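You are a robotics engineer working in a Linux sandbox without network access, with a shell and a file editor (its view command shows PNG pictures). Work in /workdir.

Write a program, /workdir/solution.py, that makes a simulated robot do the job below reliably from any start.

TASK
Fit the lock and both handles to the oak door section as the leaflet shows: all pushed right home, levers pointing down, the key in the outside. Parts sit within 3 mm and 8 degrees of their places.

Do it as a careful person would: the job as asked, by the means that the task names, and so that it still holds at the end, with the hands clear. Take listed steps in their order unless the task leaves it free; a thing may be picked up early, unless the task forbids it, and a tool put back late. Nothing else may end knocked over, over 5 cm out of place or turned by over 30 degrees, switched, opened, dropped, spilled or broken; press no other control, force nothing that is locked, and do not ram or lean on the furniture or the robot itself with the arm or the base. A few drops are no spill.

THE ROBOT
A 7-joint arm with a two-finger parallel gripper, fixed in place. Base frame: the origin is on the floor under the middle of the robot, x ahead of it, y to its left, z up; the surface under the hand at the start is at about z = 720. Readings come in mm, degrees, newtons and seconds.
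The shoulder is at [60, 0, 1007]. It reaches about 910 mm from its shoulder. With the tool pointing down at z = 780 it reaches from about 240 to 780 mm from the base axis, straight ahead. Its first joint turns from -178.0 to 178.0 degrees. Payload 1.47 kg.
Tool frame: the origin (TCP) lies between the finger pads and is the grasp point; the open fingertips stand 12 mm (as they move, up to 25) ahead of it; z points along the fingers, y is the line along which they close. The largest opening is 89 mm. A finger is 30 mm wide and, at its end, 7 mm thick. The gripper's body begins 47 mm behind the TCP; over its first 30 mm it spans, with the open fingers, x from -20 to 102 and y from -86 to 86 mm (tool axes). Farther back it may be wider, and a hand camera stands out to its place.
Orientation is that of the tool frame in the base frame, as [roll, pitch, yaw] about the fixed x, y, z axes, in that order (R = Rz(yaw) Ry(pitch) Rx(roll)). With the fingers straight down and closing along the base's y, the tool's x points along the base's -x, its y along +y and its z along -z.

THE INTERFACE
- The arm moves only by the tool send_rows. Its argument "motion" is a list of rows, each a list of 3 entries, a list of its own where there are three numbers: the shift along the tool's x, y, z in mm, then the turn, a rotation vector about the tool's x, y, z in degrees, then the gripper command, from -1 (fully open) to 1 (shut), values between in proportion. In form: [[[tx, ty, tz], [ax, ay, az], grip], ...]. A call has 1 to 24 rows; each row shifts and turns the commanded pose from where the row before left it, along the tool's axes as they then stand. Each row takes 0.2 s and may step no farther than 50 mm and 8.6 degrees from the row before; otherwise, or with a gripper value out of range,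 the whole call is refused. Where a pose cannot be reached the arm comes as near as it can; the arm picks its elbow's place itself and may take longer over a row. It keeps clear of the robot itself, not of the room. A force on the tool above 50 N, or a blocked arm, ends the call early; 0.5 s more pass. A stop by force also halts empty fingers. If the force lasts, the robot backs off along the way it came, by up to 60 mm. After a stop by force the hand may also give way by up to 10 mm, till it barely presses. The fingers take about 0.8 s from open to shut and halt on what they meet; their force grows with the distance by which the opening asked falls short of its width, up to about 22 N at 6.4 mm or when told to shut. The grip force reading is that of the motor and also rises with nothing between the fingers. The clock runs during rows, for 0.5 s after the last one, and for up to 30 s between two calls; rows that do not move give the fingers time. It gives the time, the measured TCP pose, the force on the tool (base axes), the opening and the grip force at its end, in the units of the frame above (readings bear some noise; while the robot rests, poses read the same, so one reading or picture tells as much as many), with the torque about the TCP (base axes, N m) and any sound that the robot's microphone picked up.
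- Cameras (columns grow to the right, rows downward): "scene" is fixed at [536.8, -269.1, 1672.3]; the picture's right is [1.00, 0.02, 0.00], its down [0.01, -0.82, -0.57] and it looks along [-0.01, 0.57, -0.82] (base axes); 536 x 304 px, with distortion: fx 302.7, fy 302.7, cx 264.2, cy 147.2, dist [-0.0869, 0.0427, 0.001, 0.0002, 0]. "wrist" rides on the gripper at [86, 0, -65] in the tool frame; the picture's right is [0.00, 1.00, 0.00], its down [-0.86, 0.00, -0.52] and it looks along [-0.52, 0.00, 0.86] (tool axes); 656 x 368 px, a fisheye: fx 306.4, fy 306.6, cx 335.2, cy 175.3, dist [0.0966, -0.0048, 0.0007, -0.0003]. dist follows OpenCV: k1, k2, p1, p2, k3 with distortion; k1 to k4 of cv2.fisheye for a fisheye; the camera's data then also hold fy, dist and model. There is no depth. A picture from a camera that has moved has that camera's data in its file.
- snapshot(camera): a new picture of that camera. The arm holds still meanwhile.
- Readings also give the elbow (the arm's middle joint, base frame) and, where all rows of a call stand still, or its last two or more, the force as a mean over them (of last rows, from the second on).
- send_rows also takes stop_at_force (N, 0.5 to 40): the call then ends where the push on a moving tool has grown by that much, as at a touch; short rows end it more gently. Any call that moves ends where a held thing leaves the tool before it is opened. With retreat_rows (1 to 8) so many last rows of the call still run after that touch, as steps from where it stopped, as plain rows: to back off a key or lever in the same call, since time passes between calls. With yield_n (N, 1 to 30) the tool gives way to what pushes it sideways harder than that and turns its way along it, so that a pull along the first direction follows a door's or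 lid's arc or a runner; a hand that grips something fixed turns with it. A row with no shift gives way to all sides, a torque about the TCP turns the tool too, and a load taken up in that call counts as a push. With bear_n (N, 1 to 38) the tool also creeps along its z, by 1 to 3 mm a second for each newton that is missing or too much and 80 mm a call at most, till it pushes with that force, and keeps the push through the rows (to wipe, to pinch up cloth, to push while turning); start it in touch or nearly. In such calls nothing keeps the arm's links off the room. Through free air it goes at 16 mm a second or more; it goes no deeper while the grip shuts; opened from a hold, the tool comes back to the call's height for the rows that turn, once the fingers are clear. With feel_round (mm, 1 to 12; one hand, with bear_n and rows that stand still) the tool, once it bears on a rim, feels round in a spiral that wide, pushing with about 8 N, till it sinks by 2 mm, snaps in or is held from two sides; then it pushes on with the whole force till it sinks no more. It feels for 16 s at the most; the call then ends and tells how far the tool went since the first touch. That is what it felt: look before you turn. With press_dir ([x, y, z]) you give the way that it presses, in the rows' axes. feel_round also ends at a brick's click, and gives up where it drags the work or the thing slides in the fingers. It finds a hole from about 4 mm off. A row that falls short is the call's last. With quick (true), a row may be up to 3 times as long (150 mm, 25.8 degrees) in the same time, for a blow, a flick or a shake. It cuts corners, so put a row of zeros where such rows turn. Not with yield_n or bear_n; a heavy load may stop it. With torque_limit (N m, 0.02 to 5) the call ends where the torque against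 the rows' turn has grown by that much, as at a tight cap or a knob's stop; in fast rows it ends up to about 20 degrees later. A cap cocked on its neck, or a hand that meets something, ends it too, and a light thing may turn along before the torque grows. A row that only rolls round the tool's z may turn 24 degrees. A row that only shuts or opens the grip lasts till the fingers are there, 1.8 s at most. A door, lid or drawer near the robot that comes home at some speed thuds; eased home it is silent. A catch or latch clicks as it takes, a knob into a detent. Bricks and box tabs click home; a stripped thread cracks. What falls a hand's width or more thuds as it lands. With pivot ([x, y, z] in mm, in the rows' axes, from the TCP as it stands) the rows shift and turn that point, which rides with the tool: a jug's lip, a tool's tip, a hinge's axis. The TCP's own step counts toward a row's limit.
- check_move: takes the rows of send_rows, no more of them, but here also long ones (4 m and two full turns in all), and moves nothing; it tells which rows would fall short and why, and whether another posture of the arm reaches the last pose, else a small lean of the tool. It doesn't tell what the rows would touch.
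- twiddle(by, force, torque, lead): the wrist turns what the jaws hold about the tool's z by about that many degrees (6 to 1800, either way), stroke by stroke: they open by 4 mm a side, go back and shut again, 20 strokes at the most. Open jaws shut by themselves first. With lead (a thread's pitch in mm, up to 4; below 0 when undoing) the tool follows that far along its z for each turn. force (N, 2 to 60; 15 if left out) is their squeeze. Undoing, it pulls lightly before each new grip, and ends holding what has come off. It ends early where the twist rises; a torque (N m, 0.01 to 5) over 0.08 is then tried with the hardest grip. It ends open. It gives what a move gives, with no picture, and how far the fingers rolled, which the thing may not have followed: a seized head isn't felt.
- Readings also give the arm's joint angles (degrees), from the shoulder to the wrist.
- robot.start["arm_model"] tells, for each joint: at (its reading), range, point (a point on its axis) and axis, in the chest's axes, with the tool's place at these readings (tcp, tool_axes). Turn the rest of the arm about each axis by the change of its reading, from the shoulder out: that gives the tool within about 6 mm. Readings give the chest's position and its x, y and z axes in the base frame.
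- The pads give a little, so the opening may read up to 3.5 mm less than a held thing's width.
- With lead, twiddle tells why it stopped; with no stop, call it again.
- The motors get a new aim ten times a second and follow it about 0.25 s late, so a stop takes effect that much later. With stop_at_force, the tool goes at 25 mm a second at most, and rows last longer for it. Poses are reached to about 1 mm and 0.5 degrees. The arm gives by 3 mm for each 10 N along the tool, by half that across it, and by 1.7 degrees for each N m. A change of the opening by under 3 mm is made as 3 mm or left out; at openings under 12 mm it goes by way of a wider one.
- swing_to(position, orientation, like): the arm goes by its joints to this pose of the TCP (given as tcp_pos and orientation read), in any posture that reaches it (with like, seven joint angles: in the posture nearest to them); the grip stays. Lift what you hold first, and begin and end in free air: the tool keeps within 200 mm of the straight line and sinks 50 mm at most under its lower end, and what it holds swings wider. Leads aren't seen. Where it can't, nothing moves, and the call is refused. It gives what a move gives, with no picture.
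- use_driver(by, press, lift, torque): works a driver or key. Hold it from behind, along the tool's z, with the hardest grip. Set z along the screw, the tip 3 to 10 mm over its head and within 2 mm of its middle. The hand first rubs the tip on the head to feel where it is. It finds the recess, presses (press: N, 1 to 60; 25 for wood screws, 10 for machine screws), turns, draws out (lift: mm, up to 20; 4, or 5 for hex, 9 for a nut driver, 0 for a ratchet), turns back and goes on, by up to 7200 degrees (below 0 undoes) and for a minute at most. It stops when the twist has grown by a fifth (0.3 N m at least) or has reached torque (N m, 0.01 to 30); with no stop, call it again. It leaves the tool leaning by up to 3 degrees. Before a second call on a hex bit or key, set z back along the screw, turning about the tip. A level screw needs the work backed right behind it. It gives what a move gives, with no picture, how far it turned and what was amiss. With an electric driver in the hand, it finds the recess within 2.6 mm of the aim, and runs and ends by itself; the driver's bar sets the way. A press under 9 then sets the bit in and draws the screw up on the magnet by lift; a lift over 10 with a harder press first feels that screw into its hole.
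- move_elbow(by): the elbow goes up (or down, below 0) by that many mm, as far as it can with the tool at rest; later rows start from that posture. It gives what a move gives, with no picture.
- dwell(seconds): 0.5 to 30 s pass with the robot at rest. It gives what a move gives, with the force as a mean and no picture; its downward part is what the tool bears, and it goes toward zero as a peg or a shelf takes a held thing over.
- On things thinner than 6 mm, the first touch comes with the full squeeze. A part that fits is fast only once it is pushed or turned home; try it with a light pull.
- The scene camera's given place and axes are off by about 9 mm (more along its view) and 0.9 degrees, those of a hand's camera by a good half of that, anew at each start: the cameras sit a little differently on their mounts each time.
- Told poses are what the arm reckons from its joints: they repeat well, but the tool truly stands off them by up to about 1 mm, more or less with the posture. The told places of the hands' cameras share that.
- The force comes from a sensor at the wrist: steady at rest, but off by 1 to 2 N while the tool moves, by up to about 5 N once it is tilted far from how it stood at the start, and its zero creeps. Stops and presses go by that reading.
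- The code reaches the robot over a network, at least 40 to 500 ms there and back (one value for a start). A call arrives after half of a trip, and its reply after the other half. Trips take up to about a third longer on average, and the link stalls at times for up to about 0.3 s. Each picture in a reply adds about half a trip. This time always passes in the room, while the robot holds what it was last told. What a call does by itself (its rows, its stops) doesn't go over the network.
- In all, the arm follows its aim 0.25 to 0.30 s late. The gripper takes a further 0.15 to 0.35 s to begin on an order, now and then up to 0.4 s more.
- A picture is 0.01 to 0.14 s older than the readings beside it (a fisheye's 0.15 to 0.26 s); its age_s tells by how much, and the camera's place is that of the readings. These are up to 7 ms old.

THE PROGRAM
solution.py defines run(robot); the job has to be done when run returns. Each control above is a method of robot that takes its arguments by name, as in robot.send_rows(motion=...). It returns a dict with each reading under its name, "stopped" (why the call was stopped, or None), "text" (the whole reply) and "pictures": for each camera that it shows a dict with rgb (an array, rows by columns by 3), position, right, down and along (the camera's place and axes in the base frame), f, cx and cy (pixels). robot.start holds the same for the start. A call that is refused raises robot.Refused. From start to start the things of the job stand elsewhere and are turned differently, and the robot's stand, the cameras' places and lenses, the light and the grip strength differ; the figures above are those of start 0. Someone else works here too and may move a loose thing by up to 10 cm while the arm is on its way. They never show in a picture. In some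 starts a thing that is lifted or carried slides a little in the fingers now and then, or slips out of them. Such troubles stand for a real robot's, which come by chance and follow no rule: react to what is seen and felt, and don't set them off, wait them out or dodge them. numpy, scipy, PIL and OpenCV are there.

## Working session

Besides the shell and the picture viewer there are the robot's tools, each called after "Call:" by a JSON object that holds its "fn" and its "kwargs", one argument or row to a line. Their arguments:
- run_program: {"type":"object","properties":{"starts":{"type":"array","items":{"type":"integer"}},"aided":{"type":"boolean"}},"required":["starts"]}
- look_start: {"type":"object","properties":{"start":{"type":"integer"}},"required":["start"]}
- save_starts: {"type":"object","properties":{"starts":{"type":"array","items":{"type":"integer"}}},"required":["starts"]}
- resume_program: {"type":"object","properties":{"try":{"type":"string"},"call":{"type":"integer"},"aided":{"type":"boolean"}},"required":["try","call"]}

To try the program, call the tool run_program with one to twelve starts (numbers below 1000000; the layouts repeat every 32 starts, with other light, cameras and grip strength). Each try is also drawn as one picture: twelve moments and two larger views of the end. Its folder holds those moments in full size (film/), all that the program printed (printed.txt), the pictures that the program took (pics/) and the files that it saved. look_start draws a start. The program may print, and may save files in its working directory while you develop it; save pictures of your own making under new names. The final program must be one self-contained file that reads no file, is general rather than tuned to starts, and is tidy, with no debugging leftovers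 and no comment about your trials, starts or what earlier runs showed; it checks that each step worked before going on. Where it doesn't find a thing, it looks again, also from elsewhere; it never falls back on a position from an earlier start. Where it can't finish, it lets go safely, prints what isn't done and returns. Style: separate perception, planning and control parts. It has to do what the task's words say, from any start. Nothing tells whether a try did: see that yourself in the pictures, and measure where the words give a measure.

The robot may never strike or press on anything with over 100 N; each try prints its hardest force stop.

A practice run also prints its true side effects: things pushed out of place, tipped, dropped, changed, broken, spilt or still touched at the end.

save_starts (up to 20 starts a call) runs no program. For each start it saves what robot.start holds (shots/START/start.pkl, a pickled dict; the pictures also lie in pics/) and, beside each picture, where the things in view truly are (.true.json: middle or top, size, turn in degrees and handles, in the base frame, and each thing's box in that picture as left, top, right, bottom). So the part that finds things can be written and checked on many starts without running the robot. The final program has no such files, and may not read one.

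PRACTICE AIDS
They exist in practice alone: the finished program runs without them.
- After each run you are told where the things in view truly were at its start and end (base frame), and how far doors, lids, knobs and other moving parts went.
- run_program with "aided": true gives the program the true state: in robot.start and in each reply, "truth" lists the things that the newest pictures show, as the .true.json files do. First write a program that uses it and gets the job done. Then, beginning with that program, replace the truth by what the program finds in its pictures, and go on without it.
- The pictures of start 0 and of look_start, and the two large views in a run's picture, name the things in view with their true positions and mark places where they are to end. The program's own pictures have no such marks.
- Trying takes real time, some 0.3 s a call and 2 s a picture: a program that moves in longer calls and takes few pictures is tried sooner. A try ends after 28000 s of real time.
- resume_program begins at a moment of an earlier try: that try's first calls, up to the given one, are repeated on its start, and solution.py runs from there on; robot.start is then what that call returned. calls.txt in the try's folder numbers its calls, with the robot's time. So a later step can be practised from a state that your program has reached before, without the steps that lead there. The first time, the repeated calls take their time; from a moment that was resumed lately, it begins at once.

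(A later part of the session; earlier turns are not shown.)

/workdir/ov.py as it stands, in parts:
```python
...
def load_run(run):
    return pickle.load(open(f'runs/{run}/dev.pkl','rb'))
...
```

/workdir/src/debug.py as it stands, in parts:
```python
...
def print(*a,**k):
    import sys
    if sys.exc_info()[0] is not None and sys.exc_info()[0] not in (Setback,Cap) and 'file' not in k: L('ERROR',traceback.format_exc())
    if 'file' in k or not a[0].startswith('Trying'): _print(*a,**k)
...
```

```bash
cd /workdir && cat src/models.py; cat src/grips.py
```

```text
# =============================================================================
# Models of the hand and of the things on the bench
# =============================================================================

FULL_OPENING = 88.8
BOARD_THICKNESS = 8.6
FACET = 22.5                        # degrees, of the rim of a plate or a rose
DOOR_HEIGHT = 190.0                 # from the bench to the door's upper edge


def fingertip(opening):
    """How far the fingertips stand ahead of the TCP; they swing on an arc."""
    return np.sqrt(55.0 ** 2 - (opening / 2 - 9) ** 2) - 30


def add_fingers(shape, opening):
    tip, pad = fingertip(opening), opening / 2
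    for side in (-1, 1):
        shape.box(-15, 15, side * pad, side * (pad + 7.5), tip - 42, tip, edges=False)
        shape.box(-10.5, 10.5, side * (pad + 3), side * (pad + 13), tip - 42, tip - 11, edges=False)
        link = np.array([[pad + 3, tip - 44], [pad + 21, tip - 38], [pad + 50, tip - 68], [pad + 50, tip - 88], [10, -85]])
        shape.prism(link * (side, 1), -15, 15, ALONG_X, edges=False)
    return shape


@lru_cache(maxsize=None)
def fingers_shape(opening):
    return add_fingers(Shape(), opening)


@lru_cache(maxsize=None)
def hand_shape(opening):
    """The whole hand; all but the fingers is some mm oversize."""
    shape = add_fingers(Shape(), opening)
    shape.box(-25, 25, -57, 57, -85, -44, edges=False).box(-42, 42, -54, 54, -160, -80, edges=False)
    shape.box(-63, -30, -30, 30, -130, -80, edges=False)
    shape.prism(arc((0, 0), 48, count=9)[:-1], -300, -160, edges=False)
    return shape.prism([[30, -142], [121, -113], [121, -57], [67, -57], [30, -112]], -20, 20, ALONG_Y, edges=False)


def keyhole(centre, radius, end, half):
    """The profile of a lock cylinder, its stem towards -x."""
    neck = np.degrees(np.arcsin(half / radius))
    return np.r_[arc(centre, radius, neck - 180, 180 - neck), [[end, centre[1] + half], [end, centre[1] - half]]]


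def door_shape():
    """Origin on the upper edge; x towards the spindle's end, y from the outside to the inside."""
    shape = Shape(5).tint(YELLOW, (-110, 0, -20), (110, 0, -20), 16)
    shape.box(-135, 135, -64.8, 64.8, -DOOR_HEIGHT, -179.5).box(-120, 120, -22, 22, -180, -115, edges=False)
    shape.box(-119.7, 119.7, -22.1, 22.1, -115.2, 0).mark(rectangle(-95.5, 95.5, -11.2, 11.2), 0)
    for side in (-1, 1):
        for outline in (arc((36, -50), 8.7), arc((17, -50), 3.25), arc((55, -50), 3.25), keyhole((-30, -50), 9.2, -55.3, 5.75)):
            shape.mark(outline, side * 22.1, ALONG_Y, 2.5)
        shape.mark(rectangle(-65.3, 5.3, -106.5, -88), side * 22.1, ALONG_Y)
        gusset = np.array([[22.1, -89.9], [31.9, -89.9], [60.5, -179.5], [22.1, -179.5]]) * (side, 1)
        shape.prism(gusset, 89.7, 112.2, ALONG_X).prism(gusset, -112.2, -89.7, ALONG_X)
    return shape


def board_shape(row):
    """A parts board with a lever block and two disc slots in a row at this y; origin on its top."""
    shape = Shape(5).tint(YELLOW, (-140, 0, 0), (140, 0, 0)).tint(YELLOW, (-60, -80, 0), (-60, 80, 0))
    shape.box(-154.8, 154.8, -89.9, 89.9, -BOARD_THICKNESS, 0).box(-124.8, -85.1, row - 19.8, row + 19.8, 0, 56.5)
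    shape.mark(arc((-105, row), 10.3, 22.5, 382.5, 9), 56.5, spacing=2.5)
    for x in (20, 110):
        shape.box(x - 30.1, x + 30.1, row - 13.2, row + 13.2, 0, 12.2).mark(rectangle(x - 21.9, x + 21.9, row - 5.2, row + 5.2), 12.2)
    return shape


def lock_board_shape():
    return board_shape(-45).box(-49.7, 109.9, 33.8, 66.8, 0, 28).mark(rectangle(-40.8, 101, 42.2, 58.4), 28)


def cylinder_board_shape():
    shape = board_shape(45).box(-44, -26, -56, -28, 0, 14.5, edges=False)
    for x0, x1, y in ((19, 61, -60), (19, 61, -20), (98, 128, -60), (98, 128, 0)):
        shape.box(x0, x1, y - 4, y + 4, 0, 17.5, edges=False)
    return shape


def leaflet_shape(depth, height):
    """A leaflet on its stand; origin on the bench, the printed side towards -y."""
    foot, top = -depth / 2, depth / 2 - 37
    shape = Shape(8).tint(GREY, (-200, 0, 1), (200, 0, 1))
    shape.prism([[foot, 0], [top, height], [top + 3, height - 2], [foot + 4, 0]], -210, 210, ALONG_X, edges=False)
    shape.box(-210, 210, foot, -foot, 0, 1.5, edges=False)
    shape.line([[-210, foot, 2], [-210, top, height], [210, top, height], [210, foot, 2], [-210, foot, 2]])
    shape.line([[-210, foot + 6, 2], [-210, -foot, 2], [210, -foot, 2], [210, foot + 6, 2]])
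    rib = [[-foot - 10, 2], [foot + 0.72 * (top - foot) + 4, 0.72 * height], [foot + 5, 2]]
    for x in (-126, 126):
        shape.prism(rib, x - 1, x + 1, ALONG_X, edges=False).line(lift(np.array(rib[:2]), x, ALONG_X))
    return shape


def lock_shape():
    """Origin on the middle of the faceplate, the latch towards +x."""
    shape = Shape(4).tint(GREY, (-76, 0, -1), (-46, 0, -1), 5).tint(GREY, (4, 0, -1), (22, 0, -1), 5).tint(GREY, (66, 0, -1), (76, 0, -1), 2)
    shape.tint(YELLOW, (38, 1, 5), (50, 1, 5), 6).box(-94.7, 94.7, -11, 11, -2.5, 0).box(-69.8, 69.8, -6.5, 6.5, -74, -2.5)
    shape.prism([[-6.3, 0], [6.3, 0], [6.3, 12.7], [2.5, 12.7]], 32, 56.2, ALONG_X).mark(rectangle(-38, -4.3, -4.9, 4.9), 0)
    for y in (-6.5, 6.5):
        shape.mark(keyhole((-30, -50), 9, -55.3, 5.5), y, ALONG_Y, 3).mark(rectangle(31.7, 40.3, -54.3, -45.7), y, ALONG_Y, 3)
    return shape.mark(arc((-83.2, 0), 2.9), 0, spacing=2).mark(arc((83.2, 0), 2.9), 0, spacing=2)


def cylinder_shape():
    """Origin in the middle of the round part, the stem towards -x."""
    shape = Shape(2).tint(YELLOW, (-12, -25, 0), (-12, 25, 0), 16)
    shape.rod((0, 0), 8.27, -32.8, 32.8, ALONG_Y).box(-24.6, -6.7, -32.8, 32.8, -4.87, 4.87)
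    for side in (-1, 1):
        shape.line(lift(arc((0, 0), 8.27, -140, 140), side * 4.7, ALONG_Y))
        shape.mark(rectangle(-6.25, 2.3, -1.1, 1.1), side * 32.8, ALONG_Y, 1)
    return shape


def spindle_shape():
    shape = Shape(4).tint(GREY, (0, -48, 0), (0, 48, 0), 12)
    section = np.concatenate([np.array([[4, -3.2], [4, 3.2]]) @ turn(Z, angle)[:2, :2].T for angle in range(0, 360, 90)])
    shape.prism(section, -53.8, 53.8, ALONG_Y, edges=False).box(-2.9, 2.9, -54.9, 54.9, -2.9, 2.9, edges=False)
    for plane, side in itertools.product((ALONG_Z, ALONG_Z @ turn(Y, 90)), (-1, 1)):
        shape.mark(rectangle(-3.2, 3.2, -53.8, 53.8), side * 4, plane)
    for side in (-1, 1):
        shape.mark(rectangle(-2.9, 2.9, -2.9, 2.9), side * 54.9, ALONG_Y, 2)
    return shape


def plate_shape():
    shape = Shape(2.5).tint(GREY, (-12, 0, 15), (12, 0, 15), 6).tint(GREY, (-12, 0, -15), (12, 0, -15), 6)
    shape.rod((0, 0), 24.7, -4.8, 4.8, ALONG_Y)
    for y in (-4.8, 4.8):
        shape.mark(keyhole((7.6, 0), 9.45, -17, 6), y, ALONG_Y)
    return shape


def add_pegs(shape):
    return shape.rod((-19.2, 0), 2.75, 0, 12.4, ALONG_Y).rod((19.2, 0), 2.75, 0, 12.4, ALONG_Y)


def rose_shape():
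    """Origin on the face that meets the door, the pegs towards +y."""
    shape = Shape(2.5).tint(GREY, (-12, -5, 15), (12, -5, 15), 6).tint(GREY, (-12, -5, -15), (12, -5, -15), 6)
    add_pegs(shape.rod((0, 0), 24.7, -9.8, 0, ALONG_Y))
    return shape.mark(arc((0, 0), 7.1), 0, ALONG_Y).mark(arc((0, 0), 7.1), -9.8, ALONG_Y)


def lever_shape():
    """Origin at the socket's mouth, which faces +y; the grip points along -z."""
    shape = Shape(3).tint(GREY, (0, -6, 0), (0, -50, 0), 5).tint(GREY, (0, -46.6, -12), (0, -46.6, -108), 10)
    shape.rod((0, 0), 9.3, -58.3, 0, ALONG_Y).rod((0, -46.6), 9.1, -114.5, -9.3, ALONG_Z, (True, False))
    return shape.mark(rectangle(-4.4, 4.4, -4.4, 4.4), 0, ALONG_Y, 2)


def key_shape():
    """Origin at the shoulder, the blade towards +y."""
    corners = (((7, -5.5), 0), ((-7, -5.5), 90), ((-7, -21.4), 180), ((7, -21.4), 270))
    bow = np.concatenate([arc(centre, 5.45, angle, angle + 90, 4) for centre, angle in corners])
    shape = Shape(2).tint(RED, (-7, -6, 0), (-7, -21, 0)).tint(RED, (7, -6, 0), (7, -21, 0)).prism(bow, -3.9, 3.9, edges=False)
    for z in (-3.9, 3.9):
        shape.mark(bow, z).mark(arc((0, -19.7), 2.1), z)
    shape.box(-4.3, 4.4, 0, 25.4, -1, 1, edges=False).line([[4.5, 0, 0], [4.5, 4, 0]])
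    return shape.line([[-4.3, 0, 0], [-4.3, 22.4, 0], [0, 25.4, 0]])
# =============================================================================
# Planning: ways to hold each kind of part, and how it goes into the door
# =============================================================================

PAD_HALF = 15.0
ODD = 3.0                           # the cost of grips that are meant for parts in odd places
FEELS = [(0, 0, 0), (0.7, 0, 0), (-0.7, 0, 0), (0, 0.7, 0), (0, -0.7, 0), (0, 0, 2), (0, 0, -2),
         (1.4, 0, 0), (-1.4, 0, 0), (1.0, 1.0, 0), (-1.0, -1.0, 0), (1.0, -1.0, 0), (-1.0, 1.0, 0)]     # sideways, upwards, roll
GROPES = [(0, 0, 0), (1.6, 0, 0), (-1.6, 0, 0), (3.3, 0, 0), (-3.3, 0, 0),
          (0.9, 1.6, 0), (-0.9, -1.6, 0), (-0.9, 1.6, 0), (0.9, -1.6, 0)]                               # likewise, for a holder


class Contact:
    """Where the pads touch a part: along a line on either side of a point, on flat or on round faces."""

    def __init__(self, point, closing, line, length, width, flat):
        self.point, self.closing, self.line = np.array(point, float), closing, line
        self.length, self.width, self.flat = length, width, flat

    def grips(self, approach, leans, offsets, depths, cost=0.0, exact=True):
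        """Grips whose pads cover enough of the line: turned about the closing axis, moved sideways, and more or less deep."""
        spots = np.linspace(-0.5, 0.5, 21)[:, None] * self.length * self.line
        spots = spots + np.array([-1, 1])[:, None, None] * (0 if self.flat else 2.5) * np.cross(self.closing, self.line)
        for lean, offset, depth in itertools.product(leans, offsets, depths):
            ahead = apply(turn(self.closing, lean), approach)
            side = unit(np.cross(self.closing, ahead))
            covered = np.all((np.abs(spots @ side - offset) < PAD_HALF - 0.5) & (spots @ ahead < depth - 0.3), 0)
            cover = covered.mean() * self.length / min(self.length, 24)
            place = self.point + offset * side - (fingertip(self.width) - depth) * ahead
            for sign in (1, -1) if cover > 0.55 else ():
                yield Grip(self, frame(place, sign * side, ahead), cost + 2 * max(0, 1 - cover) + max(0, 7 - depth) / 15, exact)

    def corner_grips(self, approach, leans, dip, cost=0.0, exact=True):
        """Leaning grips for a part that lies flat: the pads' lowest corner goes no deeper than dip."""
        for lean in leans:
            ahead = apply(turn(self.closing, lean), approach)
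            side = unit(np.cross(self.closing, ahead))
            corner = dip * approach + np.sign(lean) * np.cross(self.closing, approach) * -1.2
            place = self.point + corner - np.sign(side @ approach) * PAD_HALF * side - fingertip(self.width) * ahead
            for sign in (1, -1):
                yield Grip(self, frame(place, sign * side, ahead), cost + abs(lean) / 60, exact)

    def seated(self, held):
        """The part's pose in the tool frame once the pads have centred and squared it."""
        axis = held[:3, :3] @ (self.closing if self.flat else self.line)
        square = np.sign(axis[1]) * Y if self.flat else unit(axis * (1, 0, 1))
        point, swing = apply(held, self.point), np.cross(axis, square)
        return shift(point * (1, 0, 1)) @ turn(unit(swing), np.degrees(np.linalg.norm(swing))) @ shift(-point) @ held


class Grip:
    """The tool's pose in a part's frame. Only exact grips serve to fit the part; the others just move it."""

    def __init__(self, contact, tool, cost=0.0, exact=True):
        self.contact, self.tool, self.cost, self.exact, self.width = contact, tool, cost, exact, contact.width


def lock_grips():
    for x in (0, -15, 12):
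        yield from Contact((x, 0, -1.2), Y, X, 60, 22, True).grips(-Z, range(-45, 46, 15), [0], [8], abs(x) / 30)
        for skew in (-35, -28, -21, -14, -7, 7, 14, 21, 28, 35):
            closing, approach = apply(turn(X, skew), [Y, -Z])
            yield from Contact((x, 0, -1.2), closing, X, 60, 22, False).grips(approach, range(-30, 31, 15), [0], [max(8, abs(skew) / 3.7)],
                                                                              abs(x) / 30 + abs(skew) / 8, False)
        for approach in (Y, -Y):
            yield from Contact((x, 0, -37), Z, X, 60, 74, True).grips(approach, range(-24, 25, 12), [0], (0.5, 2, 4), abs(x) / 30, False)
    for x in (-50, 0, 50):
        yield from Contact((x, 0, -55), Y, X, 40, 13, True).grips(Z, range(-90, 91, 30), [0], [8], ODD, False)
        yield from Contact((1.5 * x, 0, -1.2), Y, X, 36, 22, True).grips(-Z, range(-90, 91, 30), [0], [8], ODD, False)
        for approach in (Y, -Y):
            yield from Contact((x, 0, -37), Z, X, 40, 74, True).grips(approach, range(-90, 91, 30), [0], (2, 4), ODD, False)


def cylinder_grips():
    for side, end, roll in itertools.product((-1, 1), (-1, 1), (0, -8, 8)):
        closing, approach = apply(turn(Y, roll), [X, side * Z])
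        contact = Contact((-8.2, end * 22.8, 0), closing, Y, 20, 32.8, False)
        yield from contact.grips(approach, range(-30, 31, 10), (-7, -4.5, 0, 4.5, 7), (3, 4.5, 6), abs(roll) / 8)
        yield from contact.grips(approach, (-90, -65, -45, 45, 65, 90), [0], [4], ODD, False)
    for y in (-20, 0, 20):
        yield from Contact((0, y, 0), Z, Y, 24, 16.5, False).grips(X, range(0, 360, 30), [0], [5], ODD, False)
    yield from Contact((-8, 0, 0), Y, X, 30, 65.6, True).grips(Z, range(0, 360, 30), [0], [3], ODD, False)


def spindle_grips():
    for roll in (0, 90, 180, 270):
        closing, approach = apply(turn(Y, roll), [X, -Z])
        yield from Contact((0, 0, 0), closing, Y, 60, 7.8, True).grips(approach, range(-33, 34, 11), [0], (2.5, 7))
        for y in (-42, -22, 22, 42):
            yield from Contact((0, y, 0), closing, Y, 24, 7.8, True).grips(approach, range(-90, 91, 18), [0], (2.5, 5), ODD, False)


def disc_grips(middle):
    """The rim has facets; held on their corners, a disc may turn."""
    for roll in np.arange(0, 360, FACET / 2):
        closing, approach = apply(turn(Y, roll), [X, -Z])
        contact, on_facets = Contact((0, middle, 0), closing, Y, 9.7, 49.4, False), roll % FACET == 0
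        yield from contact.grips(approach, range(-60, 61, 15), (-11.5, -9, 0, 9, 11.5), (4, 7), 0.5 * (not on_facets), on_facets)
        for face in (Y, -Y):
            yield from contact.grips(face, [0], [0], [3.6], exact=False)
            yield from contact.corner_grips(face, (-36, -30, -24, -15, 15, 24, 30, 36), 3.6, 1 - 0.5 * on_facets, on_facets)
        yield from Contact(middle * Y - 17 * approach, Y, closing, 20, 9.7, True).grips(approach, (-30, 0, 30), [0], [4], ODD, False)


def lever_grips():
    for y in (-40, -36, -44):
        yield from Contact((0, y, 0), X, Y, 36, 18.6, True).grips(-Z, range(-30, 31, 10), [0], (20, 12), abs(y + 40) / 20)
    for z, face, roll in itertools.product((-40, -32, -50, -62), (0, 180), (0, -8, 8, -16, 16, -28, 28)):
        closing, approach = apply(turn(Z, face + roll), [Y, -X])
        contact, cost = Contact((0, -46.6, z), closing, Z, 60, 18.2, False), abs(z + 40) / 20 + abs(roll) / 40
        yield from contact.grips(approach, [0], [0], (6, 4), cost, False)
        for dip in (7.6, 6.2):
            yield from contact.corner_grips(approach, (-45, -38, -31, -24, -15, 15), dip, cost + (7.6 - dip) / 3, False)
    for roll in range(0, 360, 20):
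        closing, approach = apply(turn(Z, roll), [Y, -X])
        for z in (-30, -65, -100):
            yield from Contact((0, -46.6, z), closing, Z, 28, 18.2, False).grips(approach, range(-90, 91, 30), [0], [5], ODD, False)
        closing, approach = apply(turn(Y, roll), [X, -Z])
        yield from Contact((0, -16, 0), closing, Y, 30, 18.6, False).grips(approach, range(-90, 91, 30), [0], [5], ODD, False)


def key_grips():
    for approach in (Z, -Z):
        yield from Contact((0, -13.5, 0), X, Y, 16, 24.8, True).grips(approach, range(-30, 31, 10), (-5, 5), (2.5, 7))
        yield from Contact((0, -0.7, 0), Y, X, 8, 52.2, True).grips(approach, (-20, 0, 20), (-9, 0, 9), [2.5], ODD, False)
    for closing, approach, width in ((X, Z, 24.8), (Z, X, 7.8)):
        contact = Contact((0, -13.5, 0), closing, Y, 16, width, True)
        yield from contact.grips(approach, range(0, 360, 20), (-12, 0, 12), (2.5, 5), ODD, False)


class Fitting:
    """How a kind of part is put into the door.

    It first meets something when depth short of home. It may be let go when most_short from home and
    pushed on, with the fingers open by straddle, at its back. Its leading end lies front ahead of its
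    origin and reaches down by sole; if that end is a pair of pegs, they stand so far to either side.
    """

    def __init__(self, grips, depth, most_short, back, front=0.0, sole=0.0, straddle=0, pegs=0.0):
        self.grips, self.depth, self.most_short, self.back = list(grips), depth, most_short, np.array(back, float)
        self.front, self.sole, self.straddle, self.pegs = front, sole, straddle, pegs


FITTINGS = {LOCK: Fitting(lock_grips(), 74, 34, (12, 0, 0)),
            CYLINDER: Fitting(cylinder_grips(), 55, 16, (-8, -33, 0), 33, 8.5),
            SPINDLE: Fitting(spindle_grips(), 77, 44, (0, -55, 0), 55, 4),
            PLATE: Fitting(disc_grips(0), 11, 3, (0, -5, 0), 5, 25, 41),
            ROSE: Fitting(disc_grips(-4.9), 33, 4, (0, -10, 0), 12.5, 2.75, 24, 19.2),
            LEVER: Fitting(lever_grips(), 23, 3, (0, -58.3, 0), 0, 9.5),
            KEY: Fitting(key_grips(), 25.4, 2, (0, -26.9, 0), 25.4, 1)}
STEPS = (LOCK,), (CYLINDER, SPINDLE), (PLATE, ROSE), (LEVER,), (KEY,)      # the leaflet's order
```

View /workdir/runs/049_start12/film.png

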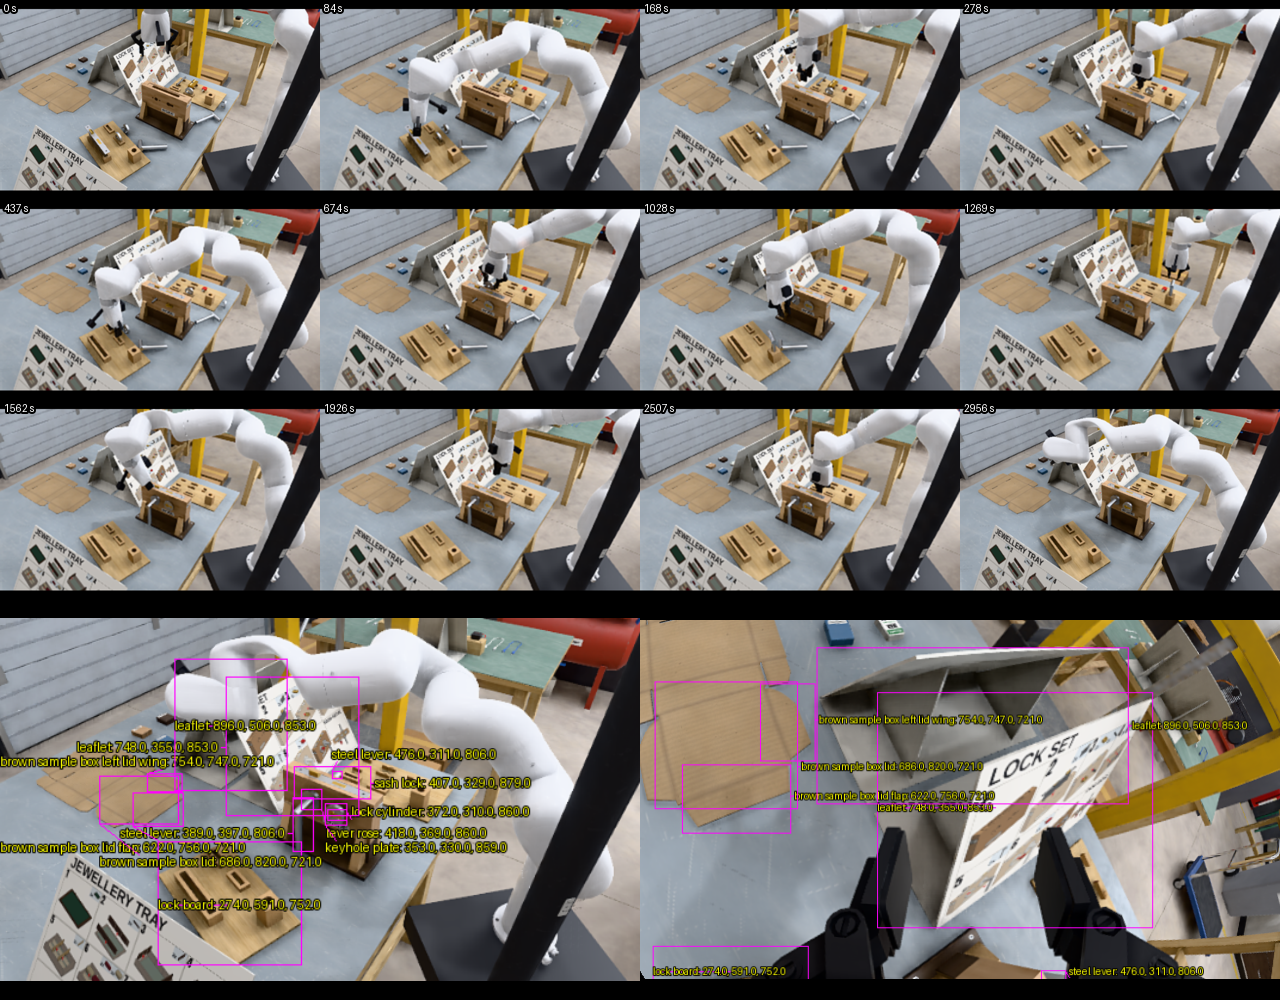

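```bash
cd /workdir && ls runs/049_start12/pics | awk -F_ '$1>=785 && $1<=850' | grep png | tr '\n' ' '; cat zv.py; sed -n 785,812p runs/049_start12/calls.txt | cut -c1-250
```

```text
797_wrist.png 806_wrist.png 808_wrist.png 810_wrist.png 812_wrist.png 817_wrist.png 819_wrist.png 821_wrist.png 825_wrist.png 827_wrist.png 829_wrist.png 832_wrist.png 834_wrist.png 837_wrist.png 845_wrist.png 847_wrist.png # zv.py r=048 5:579 ... kind=plate : zoomed crops round the loose item of that kind nearest the picture's middle
from ov import *
kw=dict(a.split('=') for a in sys.argv[1:] if '=' in a); ims=[]; Ds={}; R=int(kw.get('R',60))
for a in [a for a in sys.argv[1:] if '=' not in a]:
    run,c=a.split(':'); run=run if '_' in run else kw['r']+'_start'+run
    D=Ds.setdefault(run,None) or load_run(run); Ds[run]=D
    c=min(s['call'] for s in D['shots'] if s['call']>=int(c))
    p,sc,part,s=shot(run,D,c,kw.get('after','1')=='1')
    its=[i for i in sc.items if kw['kind'] in i.kind.name]
    it=part if part in its else min(its,key=lambda i:np.linalg.norm(p.project(i.centre[None])[0]-(328,184))+1000*(i.home is not None))
    u,v=np.clip(p.project(it.centre[None])[0].astype(int),R,(656-R,368-R))
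    ims.append(draw(p,[] if 'plain' in kw else [it],float(kw.get('scale',4)),(u-R,v-R,u+R,v+R),others=sc.items,label=f'{run[9:]}:{c}'))
n=int(kw.get('cols',3)); ims+=[0*ims[0]]*(-len(ims)%n)
cv2.imwrite('ov.png',np.vstack([np.hstack(ims[i:i+n]) for i in range(0,len(ims),n)]))
785 1418.2 s send_rows
786 1419.5 s send_rows
787 1420.9 s send_rows
788 1423.8 s send_rows
789 1423.9 s snapshot
790 1426.0 s send_rows
791 1426.3 s snapshot
792 1427.6 s send_rows
793 1432.5 s send_rows
794 1436.6 s send_rows
795 1437.5 s send_rows
796 1438.3 s send_rows
797 1439.8 s send_rows
798 1440.7 s send_rows
799 1442.3 s send_rows
800 1444.2 s send_rows
801 1445.7 s send_rows
802 1446.5 s send_rows
803 1448.8 s send_rows
804 1448.9 s snapshot
805 1452.3 s send_rows
806 1455.0 s send_rows
807 1456.1 s send_rows
808 1457.1 s send_rows
809 1458.6 s send_rows
810 1460.3 s send_rows
811 1461.6 s swing_to
812 1461.7 s snapshot
```

```bash
cd /workdir && python3 zv.py r=049 kind=key 12:789 12:791 12:804 12:812 12:814 12:816 12:818 12:828 12:830 R=70 scale=3 plain=1 && python3 - <<'E'
from ov import *
D=load_run('049_start12')
print(D.keys())
for s in D['shots']:
    if 740<=s['call']<=850:
        tr=s.get('truth') or []
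        print(s['call'],[(t['name'][:9],t.get('middle'),t.get('turn')) for t in tr if any(k in t['name'] for k in ('key','cylinder')) and 'board' not in t['name']])
E
```

```text
dict_keys(['shots', 'states', 'start'])
742 [('lock cyli', None, None), ('keyhole p', None, None), ('keyhole p', None, None), ('door key', None, None)]
751 [('lock cyli', None, None), ('keyhole p', None, None), ('keyhole p', None, None), ('door key', None, None)]
753 [('lock cyli', None, None), ('keyhole p', None, None), ('keyhole p', None, None), ('door key', None, None)]
755 [('lock cyli', None, None), ('keyhole p', None, None), ('keyhole p', None, None), ('door key', None, None)]
757 [('lock cyli', None, None), ('keyhole p', None, None), ('keyhole p', None, None), ('door key', None, None)]
762 [('lock cyli', None, None), ('keyhole p', None, None), ('keyhole p', None, None), ('door key', None, None)]
764 [('lock cyli', None, None), ('keyhole p', None, None), ('keyhole p', None, None), ('door key', None, None)]
766 [('lock cyli', None, None), ('keyhole p', None, None), ('keyhole p', None, None), ('door key', None, None)]
770 [('lock cyli', None, None), ('keyhole p', None, None), ('keyhole p', None, None), ('door key', None, None)]
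772 [('lock cyli', None, None), ('keyhole p', None, None), ('keyhole p', None, None), ('door key', None, None)]
774 [('lock cyli', None, None), ('keyhole p', None, None), ('keyhole p', None, None), ('door key', None, None)]
777 [('lock cyli', None, None), ('keyhole p', None, None), ('keyhole p', None, None), ('door key', None, None)]
779 [('lock cyli', None, None), ('keyhole p', None, None), ('keyhole p', None, None), ('door key', None, None)]
781 [('lock cyli', None, None), ('keyhole p', None, None), ('keyhole p', None, None), ('door key', None, None)]
789 [('lock cyli', None, None), ('keyhole p', None, None), ('keyhole p', None, None), ('door key', None, None)]
791 [('lock cyli', None, None), ('keyhole p', None, None), ('keyhole p', None, None), ('door key', None, None)]
804 [('lock cyli', None, None), ('keyhole p', None, None), ('keyhole p', None, None), ('door key', None, None)]
812 [('lock cyli', None, None), ('keyhole p', None, None), ('keyhole p', None, None), ('door key', None, None)]
814 [('lock cyli', None, None), ('keyhole p', None, None), ('keyhole p', None, None), ('door key', None, None)]
816 [('lock cyli', None, None), ('keyhole p', None, None), ('keyhole p', None, None), ('door key', None, None)]
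818 [('lock cyli', None, None), ('keyhole p', None, None), ('keyhole p', None, None), ('door key', None, None)]
820 [('lock cyli', None, None), ('keyhole p', None, None), ('keyhole p', None, None), ('door key', None, None)]
828 [('lock cyli', None, None), ('keyhole p', None, None), ('keyhole p', None, None), ('door key', None, None)]
830 [('lock cyli', None, None), ('keyhole p', None, None), ('keyhole p', None, None), ('door key', None, None)]
832 [('lock cyli', None, None), ('keyhole p', None, None), ('keyhole p', None, None), ('door key', None, None)]
834 [('lock cyli', None, None), ('keyhole p', None, None), ('keyhole p', None, None), ('door key', None, None)]
838 [('lock cyli', None, None), ('keyhole p', None, None), ('keyhole p', None, None), ('door key', None, None)]
845 [('lock cyli', None, None), ('keyhole p', None, None), ('keyhole p', None, None), ('door key', None, None)]
847 [('lock cyli', None, None), ('keyhole p', None, None), ('keyhole p', None, None), ('door key', None, None)]
849 [('lock cyli', None, None), ('keyhole p', None, None), ('keyhole p', None, None), ('door key', None, None)]
```

View /workdir/ov.png

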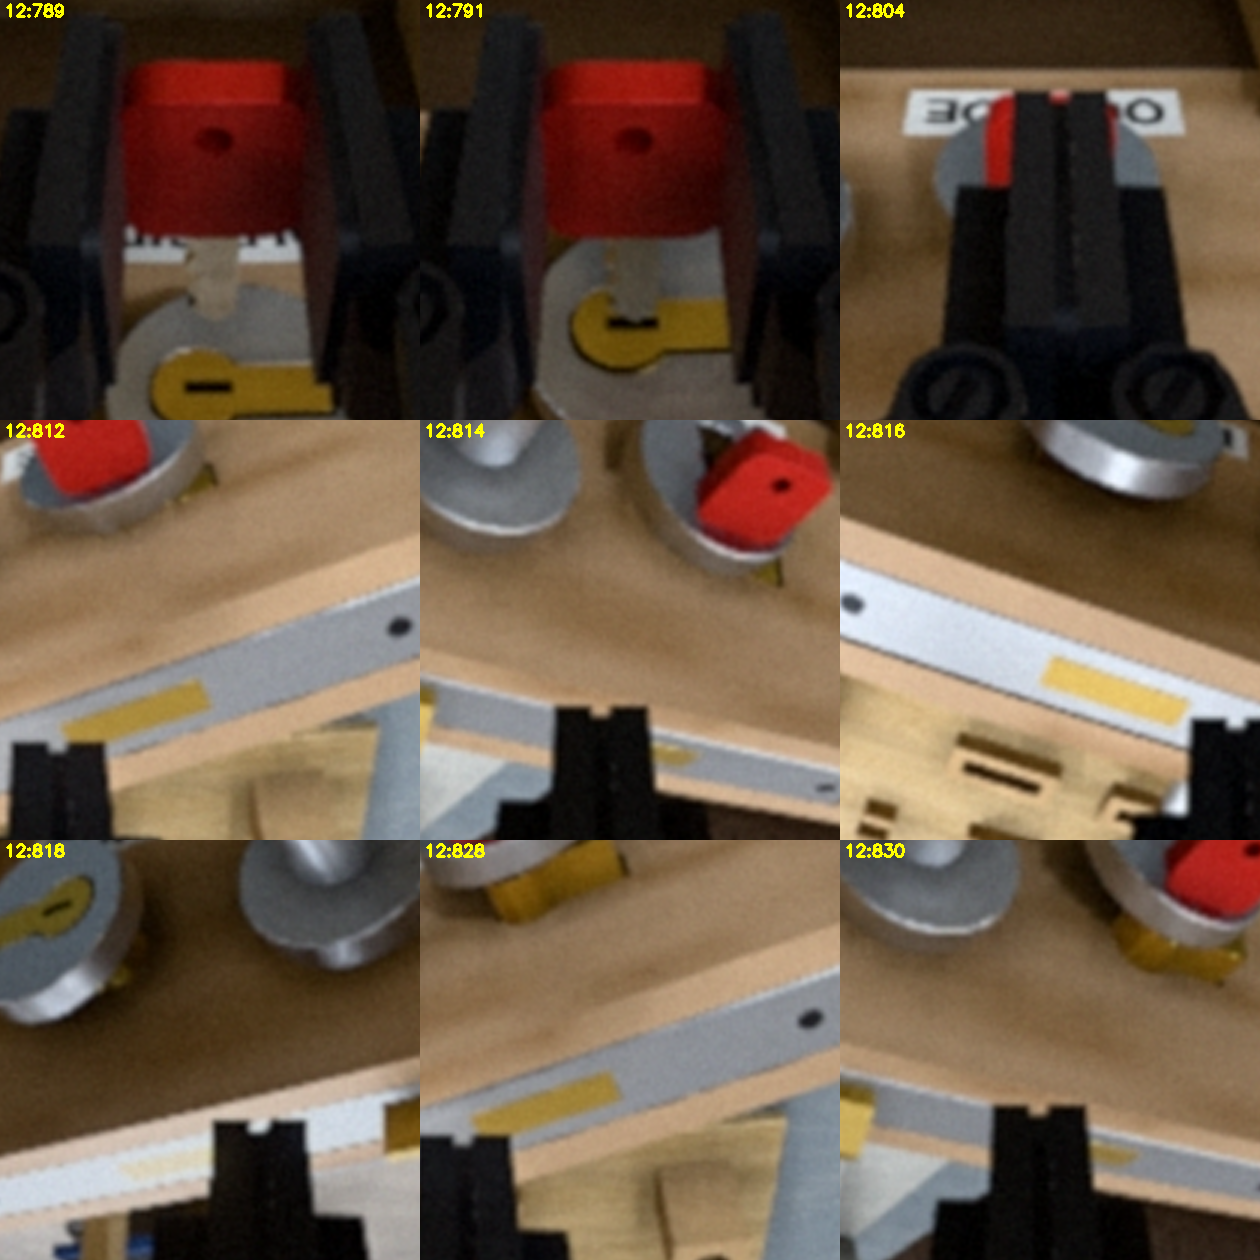

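```bash
cd /workdir && cat src/debug.py; cat t77.py; python3 - <<'E'
from ov import *
D=load_run('049_start12')
s=[s for s in D['shots'] if s['call']==804][0]
print(s.keys()); print(s['truth'][0])
E
```

```text
# ---------------- development harness ----------------
import pickle, time, base64, traceback, zlib
np.set_printoptions(suppress=True, linewidth=200, precision=1)
class Cap(Exception): pass
_print=print
def print(*a,**k):
    import sys
    if sys.exc_info()[0] is not None and sys.exc_info()[0] not in (Setback,Cap) and 'file' not in k: L('ERROR',traceback.format_exc())
    if 'file' in k or not a[0].startswith('Trying'): _print(*a,**k)
class G: capped=0; trace=None; calls=0; truth=[]; shots=[]; job=None; t0=0; log=None; clock=0; text=''
def L(*a):
    print(f'[{G.calls}]',*a,file=G.log,flush=True)
class Counting:
    def __init__(s,r): s.r=r; s.start=r.start; s.Refused=r.Refused
    def __getattr__(s,n):
        f=getattr(s.r,n)
        def g(**k):
            if (G.clock>CAP or time.process_time()>1300) and not G.capped: G.capped=1; L('CAP'); raise Cap()
            rep=f(**k); G.calls+=1; G.clock=rep.get('clock',G.clock)
            if n=='snapshot':
                G.truth=rep.get('truth') or []; G.view={a:b for a,b in rep['pictures']['wrist'].items() if a!='rgb'}
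            else:
                G.text=rep['text']; G.trace is not None and G.trace.append(f"{rep['tcp_pos'][2]%10:.1f}/{rep['wrist_force'][2]:.1f}"); ex=[l for l in G.text.split('\n') if any(w in l for w in('sound','hear','click','thud'))]
                if (rep['stopped'] and 'as much as was asked' not in rep['stopped']) or ex: L('   stop:',str(rep['stopped']).replace('stopped in ','').replace('the force on the tool changed by as much as was asked','F').replace('; the commanded pose now lies on the row\'s line, as far along as the tool got','')[:110],'F',np.array(rep['wrist_force']),ex)
            return rep
        return g
ALLK=(DOOR,)+BOARDS+LEAFLETS+PARTS
NAMES={'lock':'sash lock','cylinder':'lock cylinder','spindle':'square spindle','keyhole plate':'keyhole plate','rose':'lever rose','lever':'steel lever','key':'door key'}
def terr(item):
    e=[item.centre-x['centre'] for x in G.truth if x['name']==NAMES.get(item.kind.name,item.kind.name)]
    return min(e,key=np.linalg.norm) if e else None
def tdepth(i):
    e=terr(Item(i.kind,G.job.scene.home_of(i))); return '' if e is None else f'{-e@G.job.scene.home_of(i)[:3,:3]@i.kind.entry:.1f}'
def state(job):
    sc=job.scene
    return dict(items=[(ALLK.index(i.kind),i.T,i.support,i.home) for i in sc.items],mount=job.arm.mount.T,opening=job.arm.opening,calls=G.calls,tool=job.arm.tool,lost=[(ALLK.index(i.kind),i.T,i.support,i.home) for i in sc.lost])
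def wrapm(cls,name,before=None,after=None):
    f=getattr(cls,name)
    def g(*a,**k):
        t=time.process_time(); b=before(*a,**k) if before else None
        r=f(*a,**k)
        if after: after(r,b,time.process_time()-t,*a,**k)
        return r
    setattr(cls,name,g)
def dl(T): return apply(inv(G.job.scene.foot),T[:3,3]).round()
def desc(m):
    if m is None: return 'NONE'
    f=lambda s:f"{steepness(s.tool):.0f}/{wrap(heading(s.tool[:,0])-heading(s.tool[:3,3]-(60,0,0))):.0f} {s.cost:.1f}" if s else '-'
    if m.site is None: return f'CLEAR c{m.cost:.1f} take {f(m.take)}'
    return f"{'HOME%d'%m.site.home if m.site.home is not None else 'st'+str(dl(m.site.T))} c{m.cost:.1f} take {f(m.take)} leave {f(m.leave)} sh{m.leave.short:.0f}"
def _pic(r,b,t,arm):
    if len(G.shots)%10==9: save()
    G.shots.append(dict(G.view,call=G.calls,q=arm.q,T=arm.tool,width=arm.width,truth=G.truth,state=state(G.job),held=G.job.load and G.job.load.part in G.job.scene.items and (G.job.scene.items.index(G.job.load.part),G.job.load.held)))
wrapm(Arm,'picture',None,_pic)
def _adv(job,part,*a):
    G.states[G.calls]=dict(state(job),bench=job.scene.bench); save()
    L(f'== {part.kind.name} at {dl(shift(part.centre))} clock {G.clock:.0f} cpu {time.process_time():.0f} wall {time.time()-G.t0:.0f}')
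wrapm(Job,'advance',_adv)
wrapm(Job,'survey',None,lambda r,b,t,job:L('survey',f'door {job.scene.door.T[:3,3]} {job.scene.door.support:.2f}',' '.join(f'{i.kind.name[:4]} {i.support:.2f}' for i in job.scene.items[1:]),f'{t:.0f}s'))
wrapm(Scene,'review',lambda sc,*a:{i:i.T for i in sc.items},lambda r,b,t,sc,P,*a:L(' review',len(P),' '.join(f"{i.kind.name[:6]} {i.support:.2f} d{np.linalg.norm(apply(T,i.shape.centre)-i.centre):.1f}/{gap_between(T,i.T)[1]:.0f}"+(' GONE' if i not in sc.items else '') for i,T in b.items() if T is not i.T),f'{t:.0f}s'))
def allerr(i,P):
    e=[np.linalg.norm(i.centre-x['centre']) for s in G.shots[-len(P):] for x in s['truth'] if x['name']==NAMES.get(i.kind.name,i.kind.name)]
    return min(e,default=-1)
wrapm(Scene,'find_missing',lambda sc,*a,**k:list(sc.items),lambda r,b,t,sc,P,*a,**k:L(' found',' '.join(f'{i.kind.name[:6]} {i.support:.2f} {dl(shift(i.centre))} up{i.T[2,:3].round(2)} e{allerr(i,P):.0f}' if i.kind in PARTS and k else i.kind.name[:4] for i in sc.items if i not in b),f'{t:.0f}s'))
wrapm(Scene,'seek',None,lambda r,b,t,sc,kind,spots,P,o,tumbled=False:tumbled and L('  tumbled',kind.name,len(spots),r and f'{r.support:.2f} e{allerr(r,P):.0f}',f'{t:.0f}s'))
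wrapm(Scene,'find_hanging',None,lambda r,b,t,sc,p,P:(p.home is not None or p.kind is LOCK) and L('  hanging',p.kind.name,f'{p.support:.2f}',not sc.lacks(p.kind)))
wrapm(Planner,'clearing',None,lambda r,b,t,*a:L(' clearing',desc(r),f'{t:.0f}s'))
wrapm(Planner,'parking',None,lambda r,b,t,*a:L(' parking',desc(r),f'{t:.0f}s'))
wrapm(Job,'nudge',lambda job,p:L(' nudge',p.kind.name,dl(shift(p.centre))),lambda r,b,t,job,p:L(' nudged',dl(shift(p.centre)),f'{t:.0f}s'))
def _search(job,*a):
    G.states[G.calls]=dict(state(job),bench=job.scene.bench); save(); L('== search',[i.kind.name for i in job.scene.lost],[k.name for k in job.scene.missing()])
wrapm(Job,'search',_search)
wrapm(Planner,'next_move',None,lambda r,b,t,pl,part,grip=None,stops=2,at=None:at is None and L(' plan',desc(r),f'{t:.0f}s'))
wrapm(Planner,'carry_on',None,lambda r,b,t,*a:L(' carry',desc(r)))
wrapm(Planner,'route',None,lambda r,b,t,*a:(r is None or t>2) and L(' route',r and len(r),f'{t:.0f}s','q',G.job.arm.q))
wrapm(Scene,'confirm',lambda sc,p,pic:p.T,lambda r,b,t,sc,p,pic:L(f' confirm {r}',untwist(inv(b)@p.T),'err',terr(p)))
def _see(r,b,t,ld,v):
    it=Item(ld.part.kind,G.job.arm.tool@ld.held); e=terr(it)
    L(f' held {ld.supports[-1]:.2f} w{G.job.arm.width:.1f}',untwist(inv(b)@ld.held),'err',None if e is None else e@G.job.scene.door.T[:3,:3],'SLID' if len(ld.views)==1 and len(ld.supports)>1 else '','DOUBT' if ld.in_doubt else '')
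wrapm(Load,'see',lambda ld,v:ld.held,_see)
def _td(r,b,t,arm,reach,force):
    L(f'  touch {force}',None if r is None else f'{b[2,3]-r[2,3]:.2f}',' '.join(G.trace) if G.verbose>1 else ''); G.trace=None
def _td0(arm,*a): G.trace=[]; return arm.tool
wrapm(Arm,'touch_down',_td0,_td)
wrapm(Job,'aim',None,lambda r,b,t,job,site:L('  aim',(r-site.T)[:3,3]@job.scene.door.T[:3,:3],untwist(inv(site.T)@r)[3:]))
wrapm(Scene,'register',lambda sc,pic,base:pic.tool,lambda r,b,t,sc,pic,base:base is not None and G.verbose and L('  reg',(r-b)[:3,3]@sc.door.T[:3,:3]))
wrapm(Scene,'target',None,lambda r,b,t,sc,p,site,pic:p.kind.anchor and site.home is not None and L('  anchor',(r-site.T)[:3,3]@sc.door.T[:3,:3]))
wrapm(Job,'lead',None,lambda r,b,t,job,T,site,short,*a:(abs(r-short)>0.8 or a[0]==1.2 or short==site.depth+4) and L(f'  lead {short:.1f} -> {r:.1f} F',job.arm.force@job.scene.door.T[:3,:3],'off',(T-site.T)[:3,3]@job.scene.door.T[:3,:3]))
wrapm(Job,'push',lambda job,p,w,f:L(' push',p.kind.name,f))
wrapm(Arm,'slide',None,lambda r,b,t,arm,goal,step,force=None:not r and not G.job.load and L(f'  slide stop {gap_between(arm.tool,goal)[0]:.1f} short F',arm.force@G.job.scene.door.T[:3,:3]))
wrapm(Arm,'press',lambda arm,*a:(arm.tool,arm.force),lambda r,b,t,arm,goal,force:L(f'  press {force} moved',(arm.tool-b[0])[:3,3]@G.job.scene.door.T[:3,:3],'left',(goal-arm.tool)[:3,3]@G.job.scene.door.T[:3,:3]))
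wrapm(Job,'pick',None,lambda r,b,t,job,*a:L(' picked F',job.arm.force))
def _insp(r,b,t,sc,P):
    L(' inspect',len(P),' '.join(f"{i.kind.name[:6]}{i.home} {i.support:.2f} {untwist(inv(sc.home_of(i))@i.T)[:3]@i.kind.entry:.1f}({tdepth(i)})" for i,T in b.items() if T is not i.T),'PROUD',[p.kind.name for p in r],'LOST',[i.kind.name for i in b if i not in sc.items],f'{t:.0f}s')
wrapm(Scene,'inspect',lambda sc,*a:{i:i.T for i in sc.fitted()},_insp)
def _init(s,*a):
    Exception.__init__(s,*a); L('SETBACK',*a)
Setback.__init__=_init
def save(): pickle.dump(dict(shots=G.shots,states=G.states,start=G.start),open('dev.pkl','wb'))
def run(robot):
    G.t0=time.time(); G.log=open('log.txt','w'); G.states={}; G.verbose=1; G.shots=[]; G.calls=0
    robot=Counting(robot)
    if RESUME:
        R=pickle.loads(zlib.decompress(base64.b64decode(RESUME))); robot.start=dict(robot.start,**R['start']); G.calls=R['calls']
    G.start={k:robot.start[k] for k in('arm_model','chest position')}; G.start['pictures']={'wrist':{k:v for k,v in robot.start['pictures']['wrist'].items() if k!='rgb'}}
    if RESUME and 'tcp_pos' not in robot.start: robot.start.update(robot.r.send_rows(motion=[[[0,0,0],[0,0,0],1-2*R['opening']/FULL_OPENING]]),pictures=G.start['pictures']); G.calls+=1
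    job=G.job=Job(robot)
    if RESUME:
        sc=job.scene; job.arm.mount.T=R['mount']; job.arm.opening=R['opening']; sc.bench=R['bench']
        for k,T,s,h in R['items']: i=Item(ALLK[k],T); i.support=s; i.home=h; sc.items.append(i)
        for k,T,s,h in R.get('lost',[]): i=Item(ALLK[k],T); i.home=h; sc.lost.append(i)
        sc.door=sc.items[0]; sc.put_up_walls(); job.survey=lambda:None
    if STOP is not None:
        global STEPS
        STEPS=STEPS[:STOP]
    try: job.run()
    except Exception: L(traceback.format_exc()); print(traceback.format_exc()[-200:])
    finally: L(f'END clock {G.clock:.0f} cpu {time.process_time():.0f} wall {time.time()-G.t0:.0f}'); save()
from ov import *
import sys
run=sys.argv[1]; D=load_run(run); name=sys.argv[4]
for s in D['shots']:
    if int(sys.argv[2])<=s['call']<=int(sys.argv[3]):
        p,sc,part,s=shot(run,D,s['call'],True)
        for x in s['truth']:
            if x['name']==name:
                its=[i for i in sc.items if i.kind.name in name and i.home is None]
                i=min(its,key=lambda i:np.linalg.norm(i.centre-x['centre']),default=None)
                if i is not None and np.linalg.norm(i.centre-x['centre'])<30: print(s['call'],{k:v for k,v in x.items() if k not in('name','box')},'est',i.centre.round(1),round(heading(i.T[:3,0]),1),i.T[2,:3].round(2))
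dict_keys(['position', 'right', 'down', 'along', 'f', 'cx', 'cy', 'fy', 'dist', 'model', 'age_s', 'call', 'q', 'T', 'width', 'truth', 'state', 'held'])
{'name': 'sash lock', 'centre': [407.0, 329.0, 879.0], 'size': [22.0, 190.0, 86.0], 'yaw': -45.0, 'tilt': 0, 'foot_top_z': [836.0, 922.0]}
```

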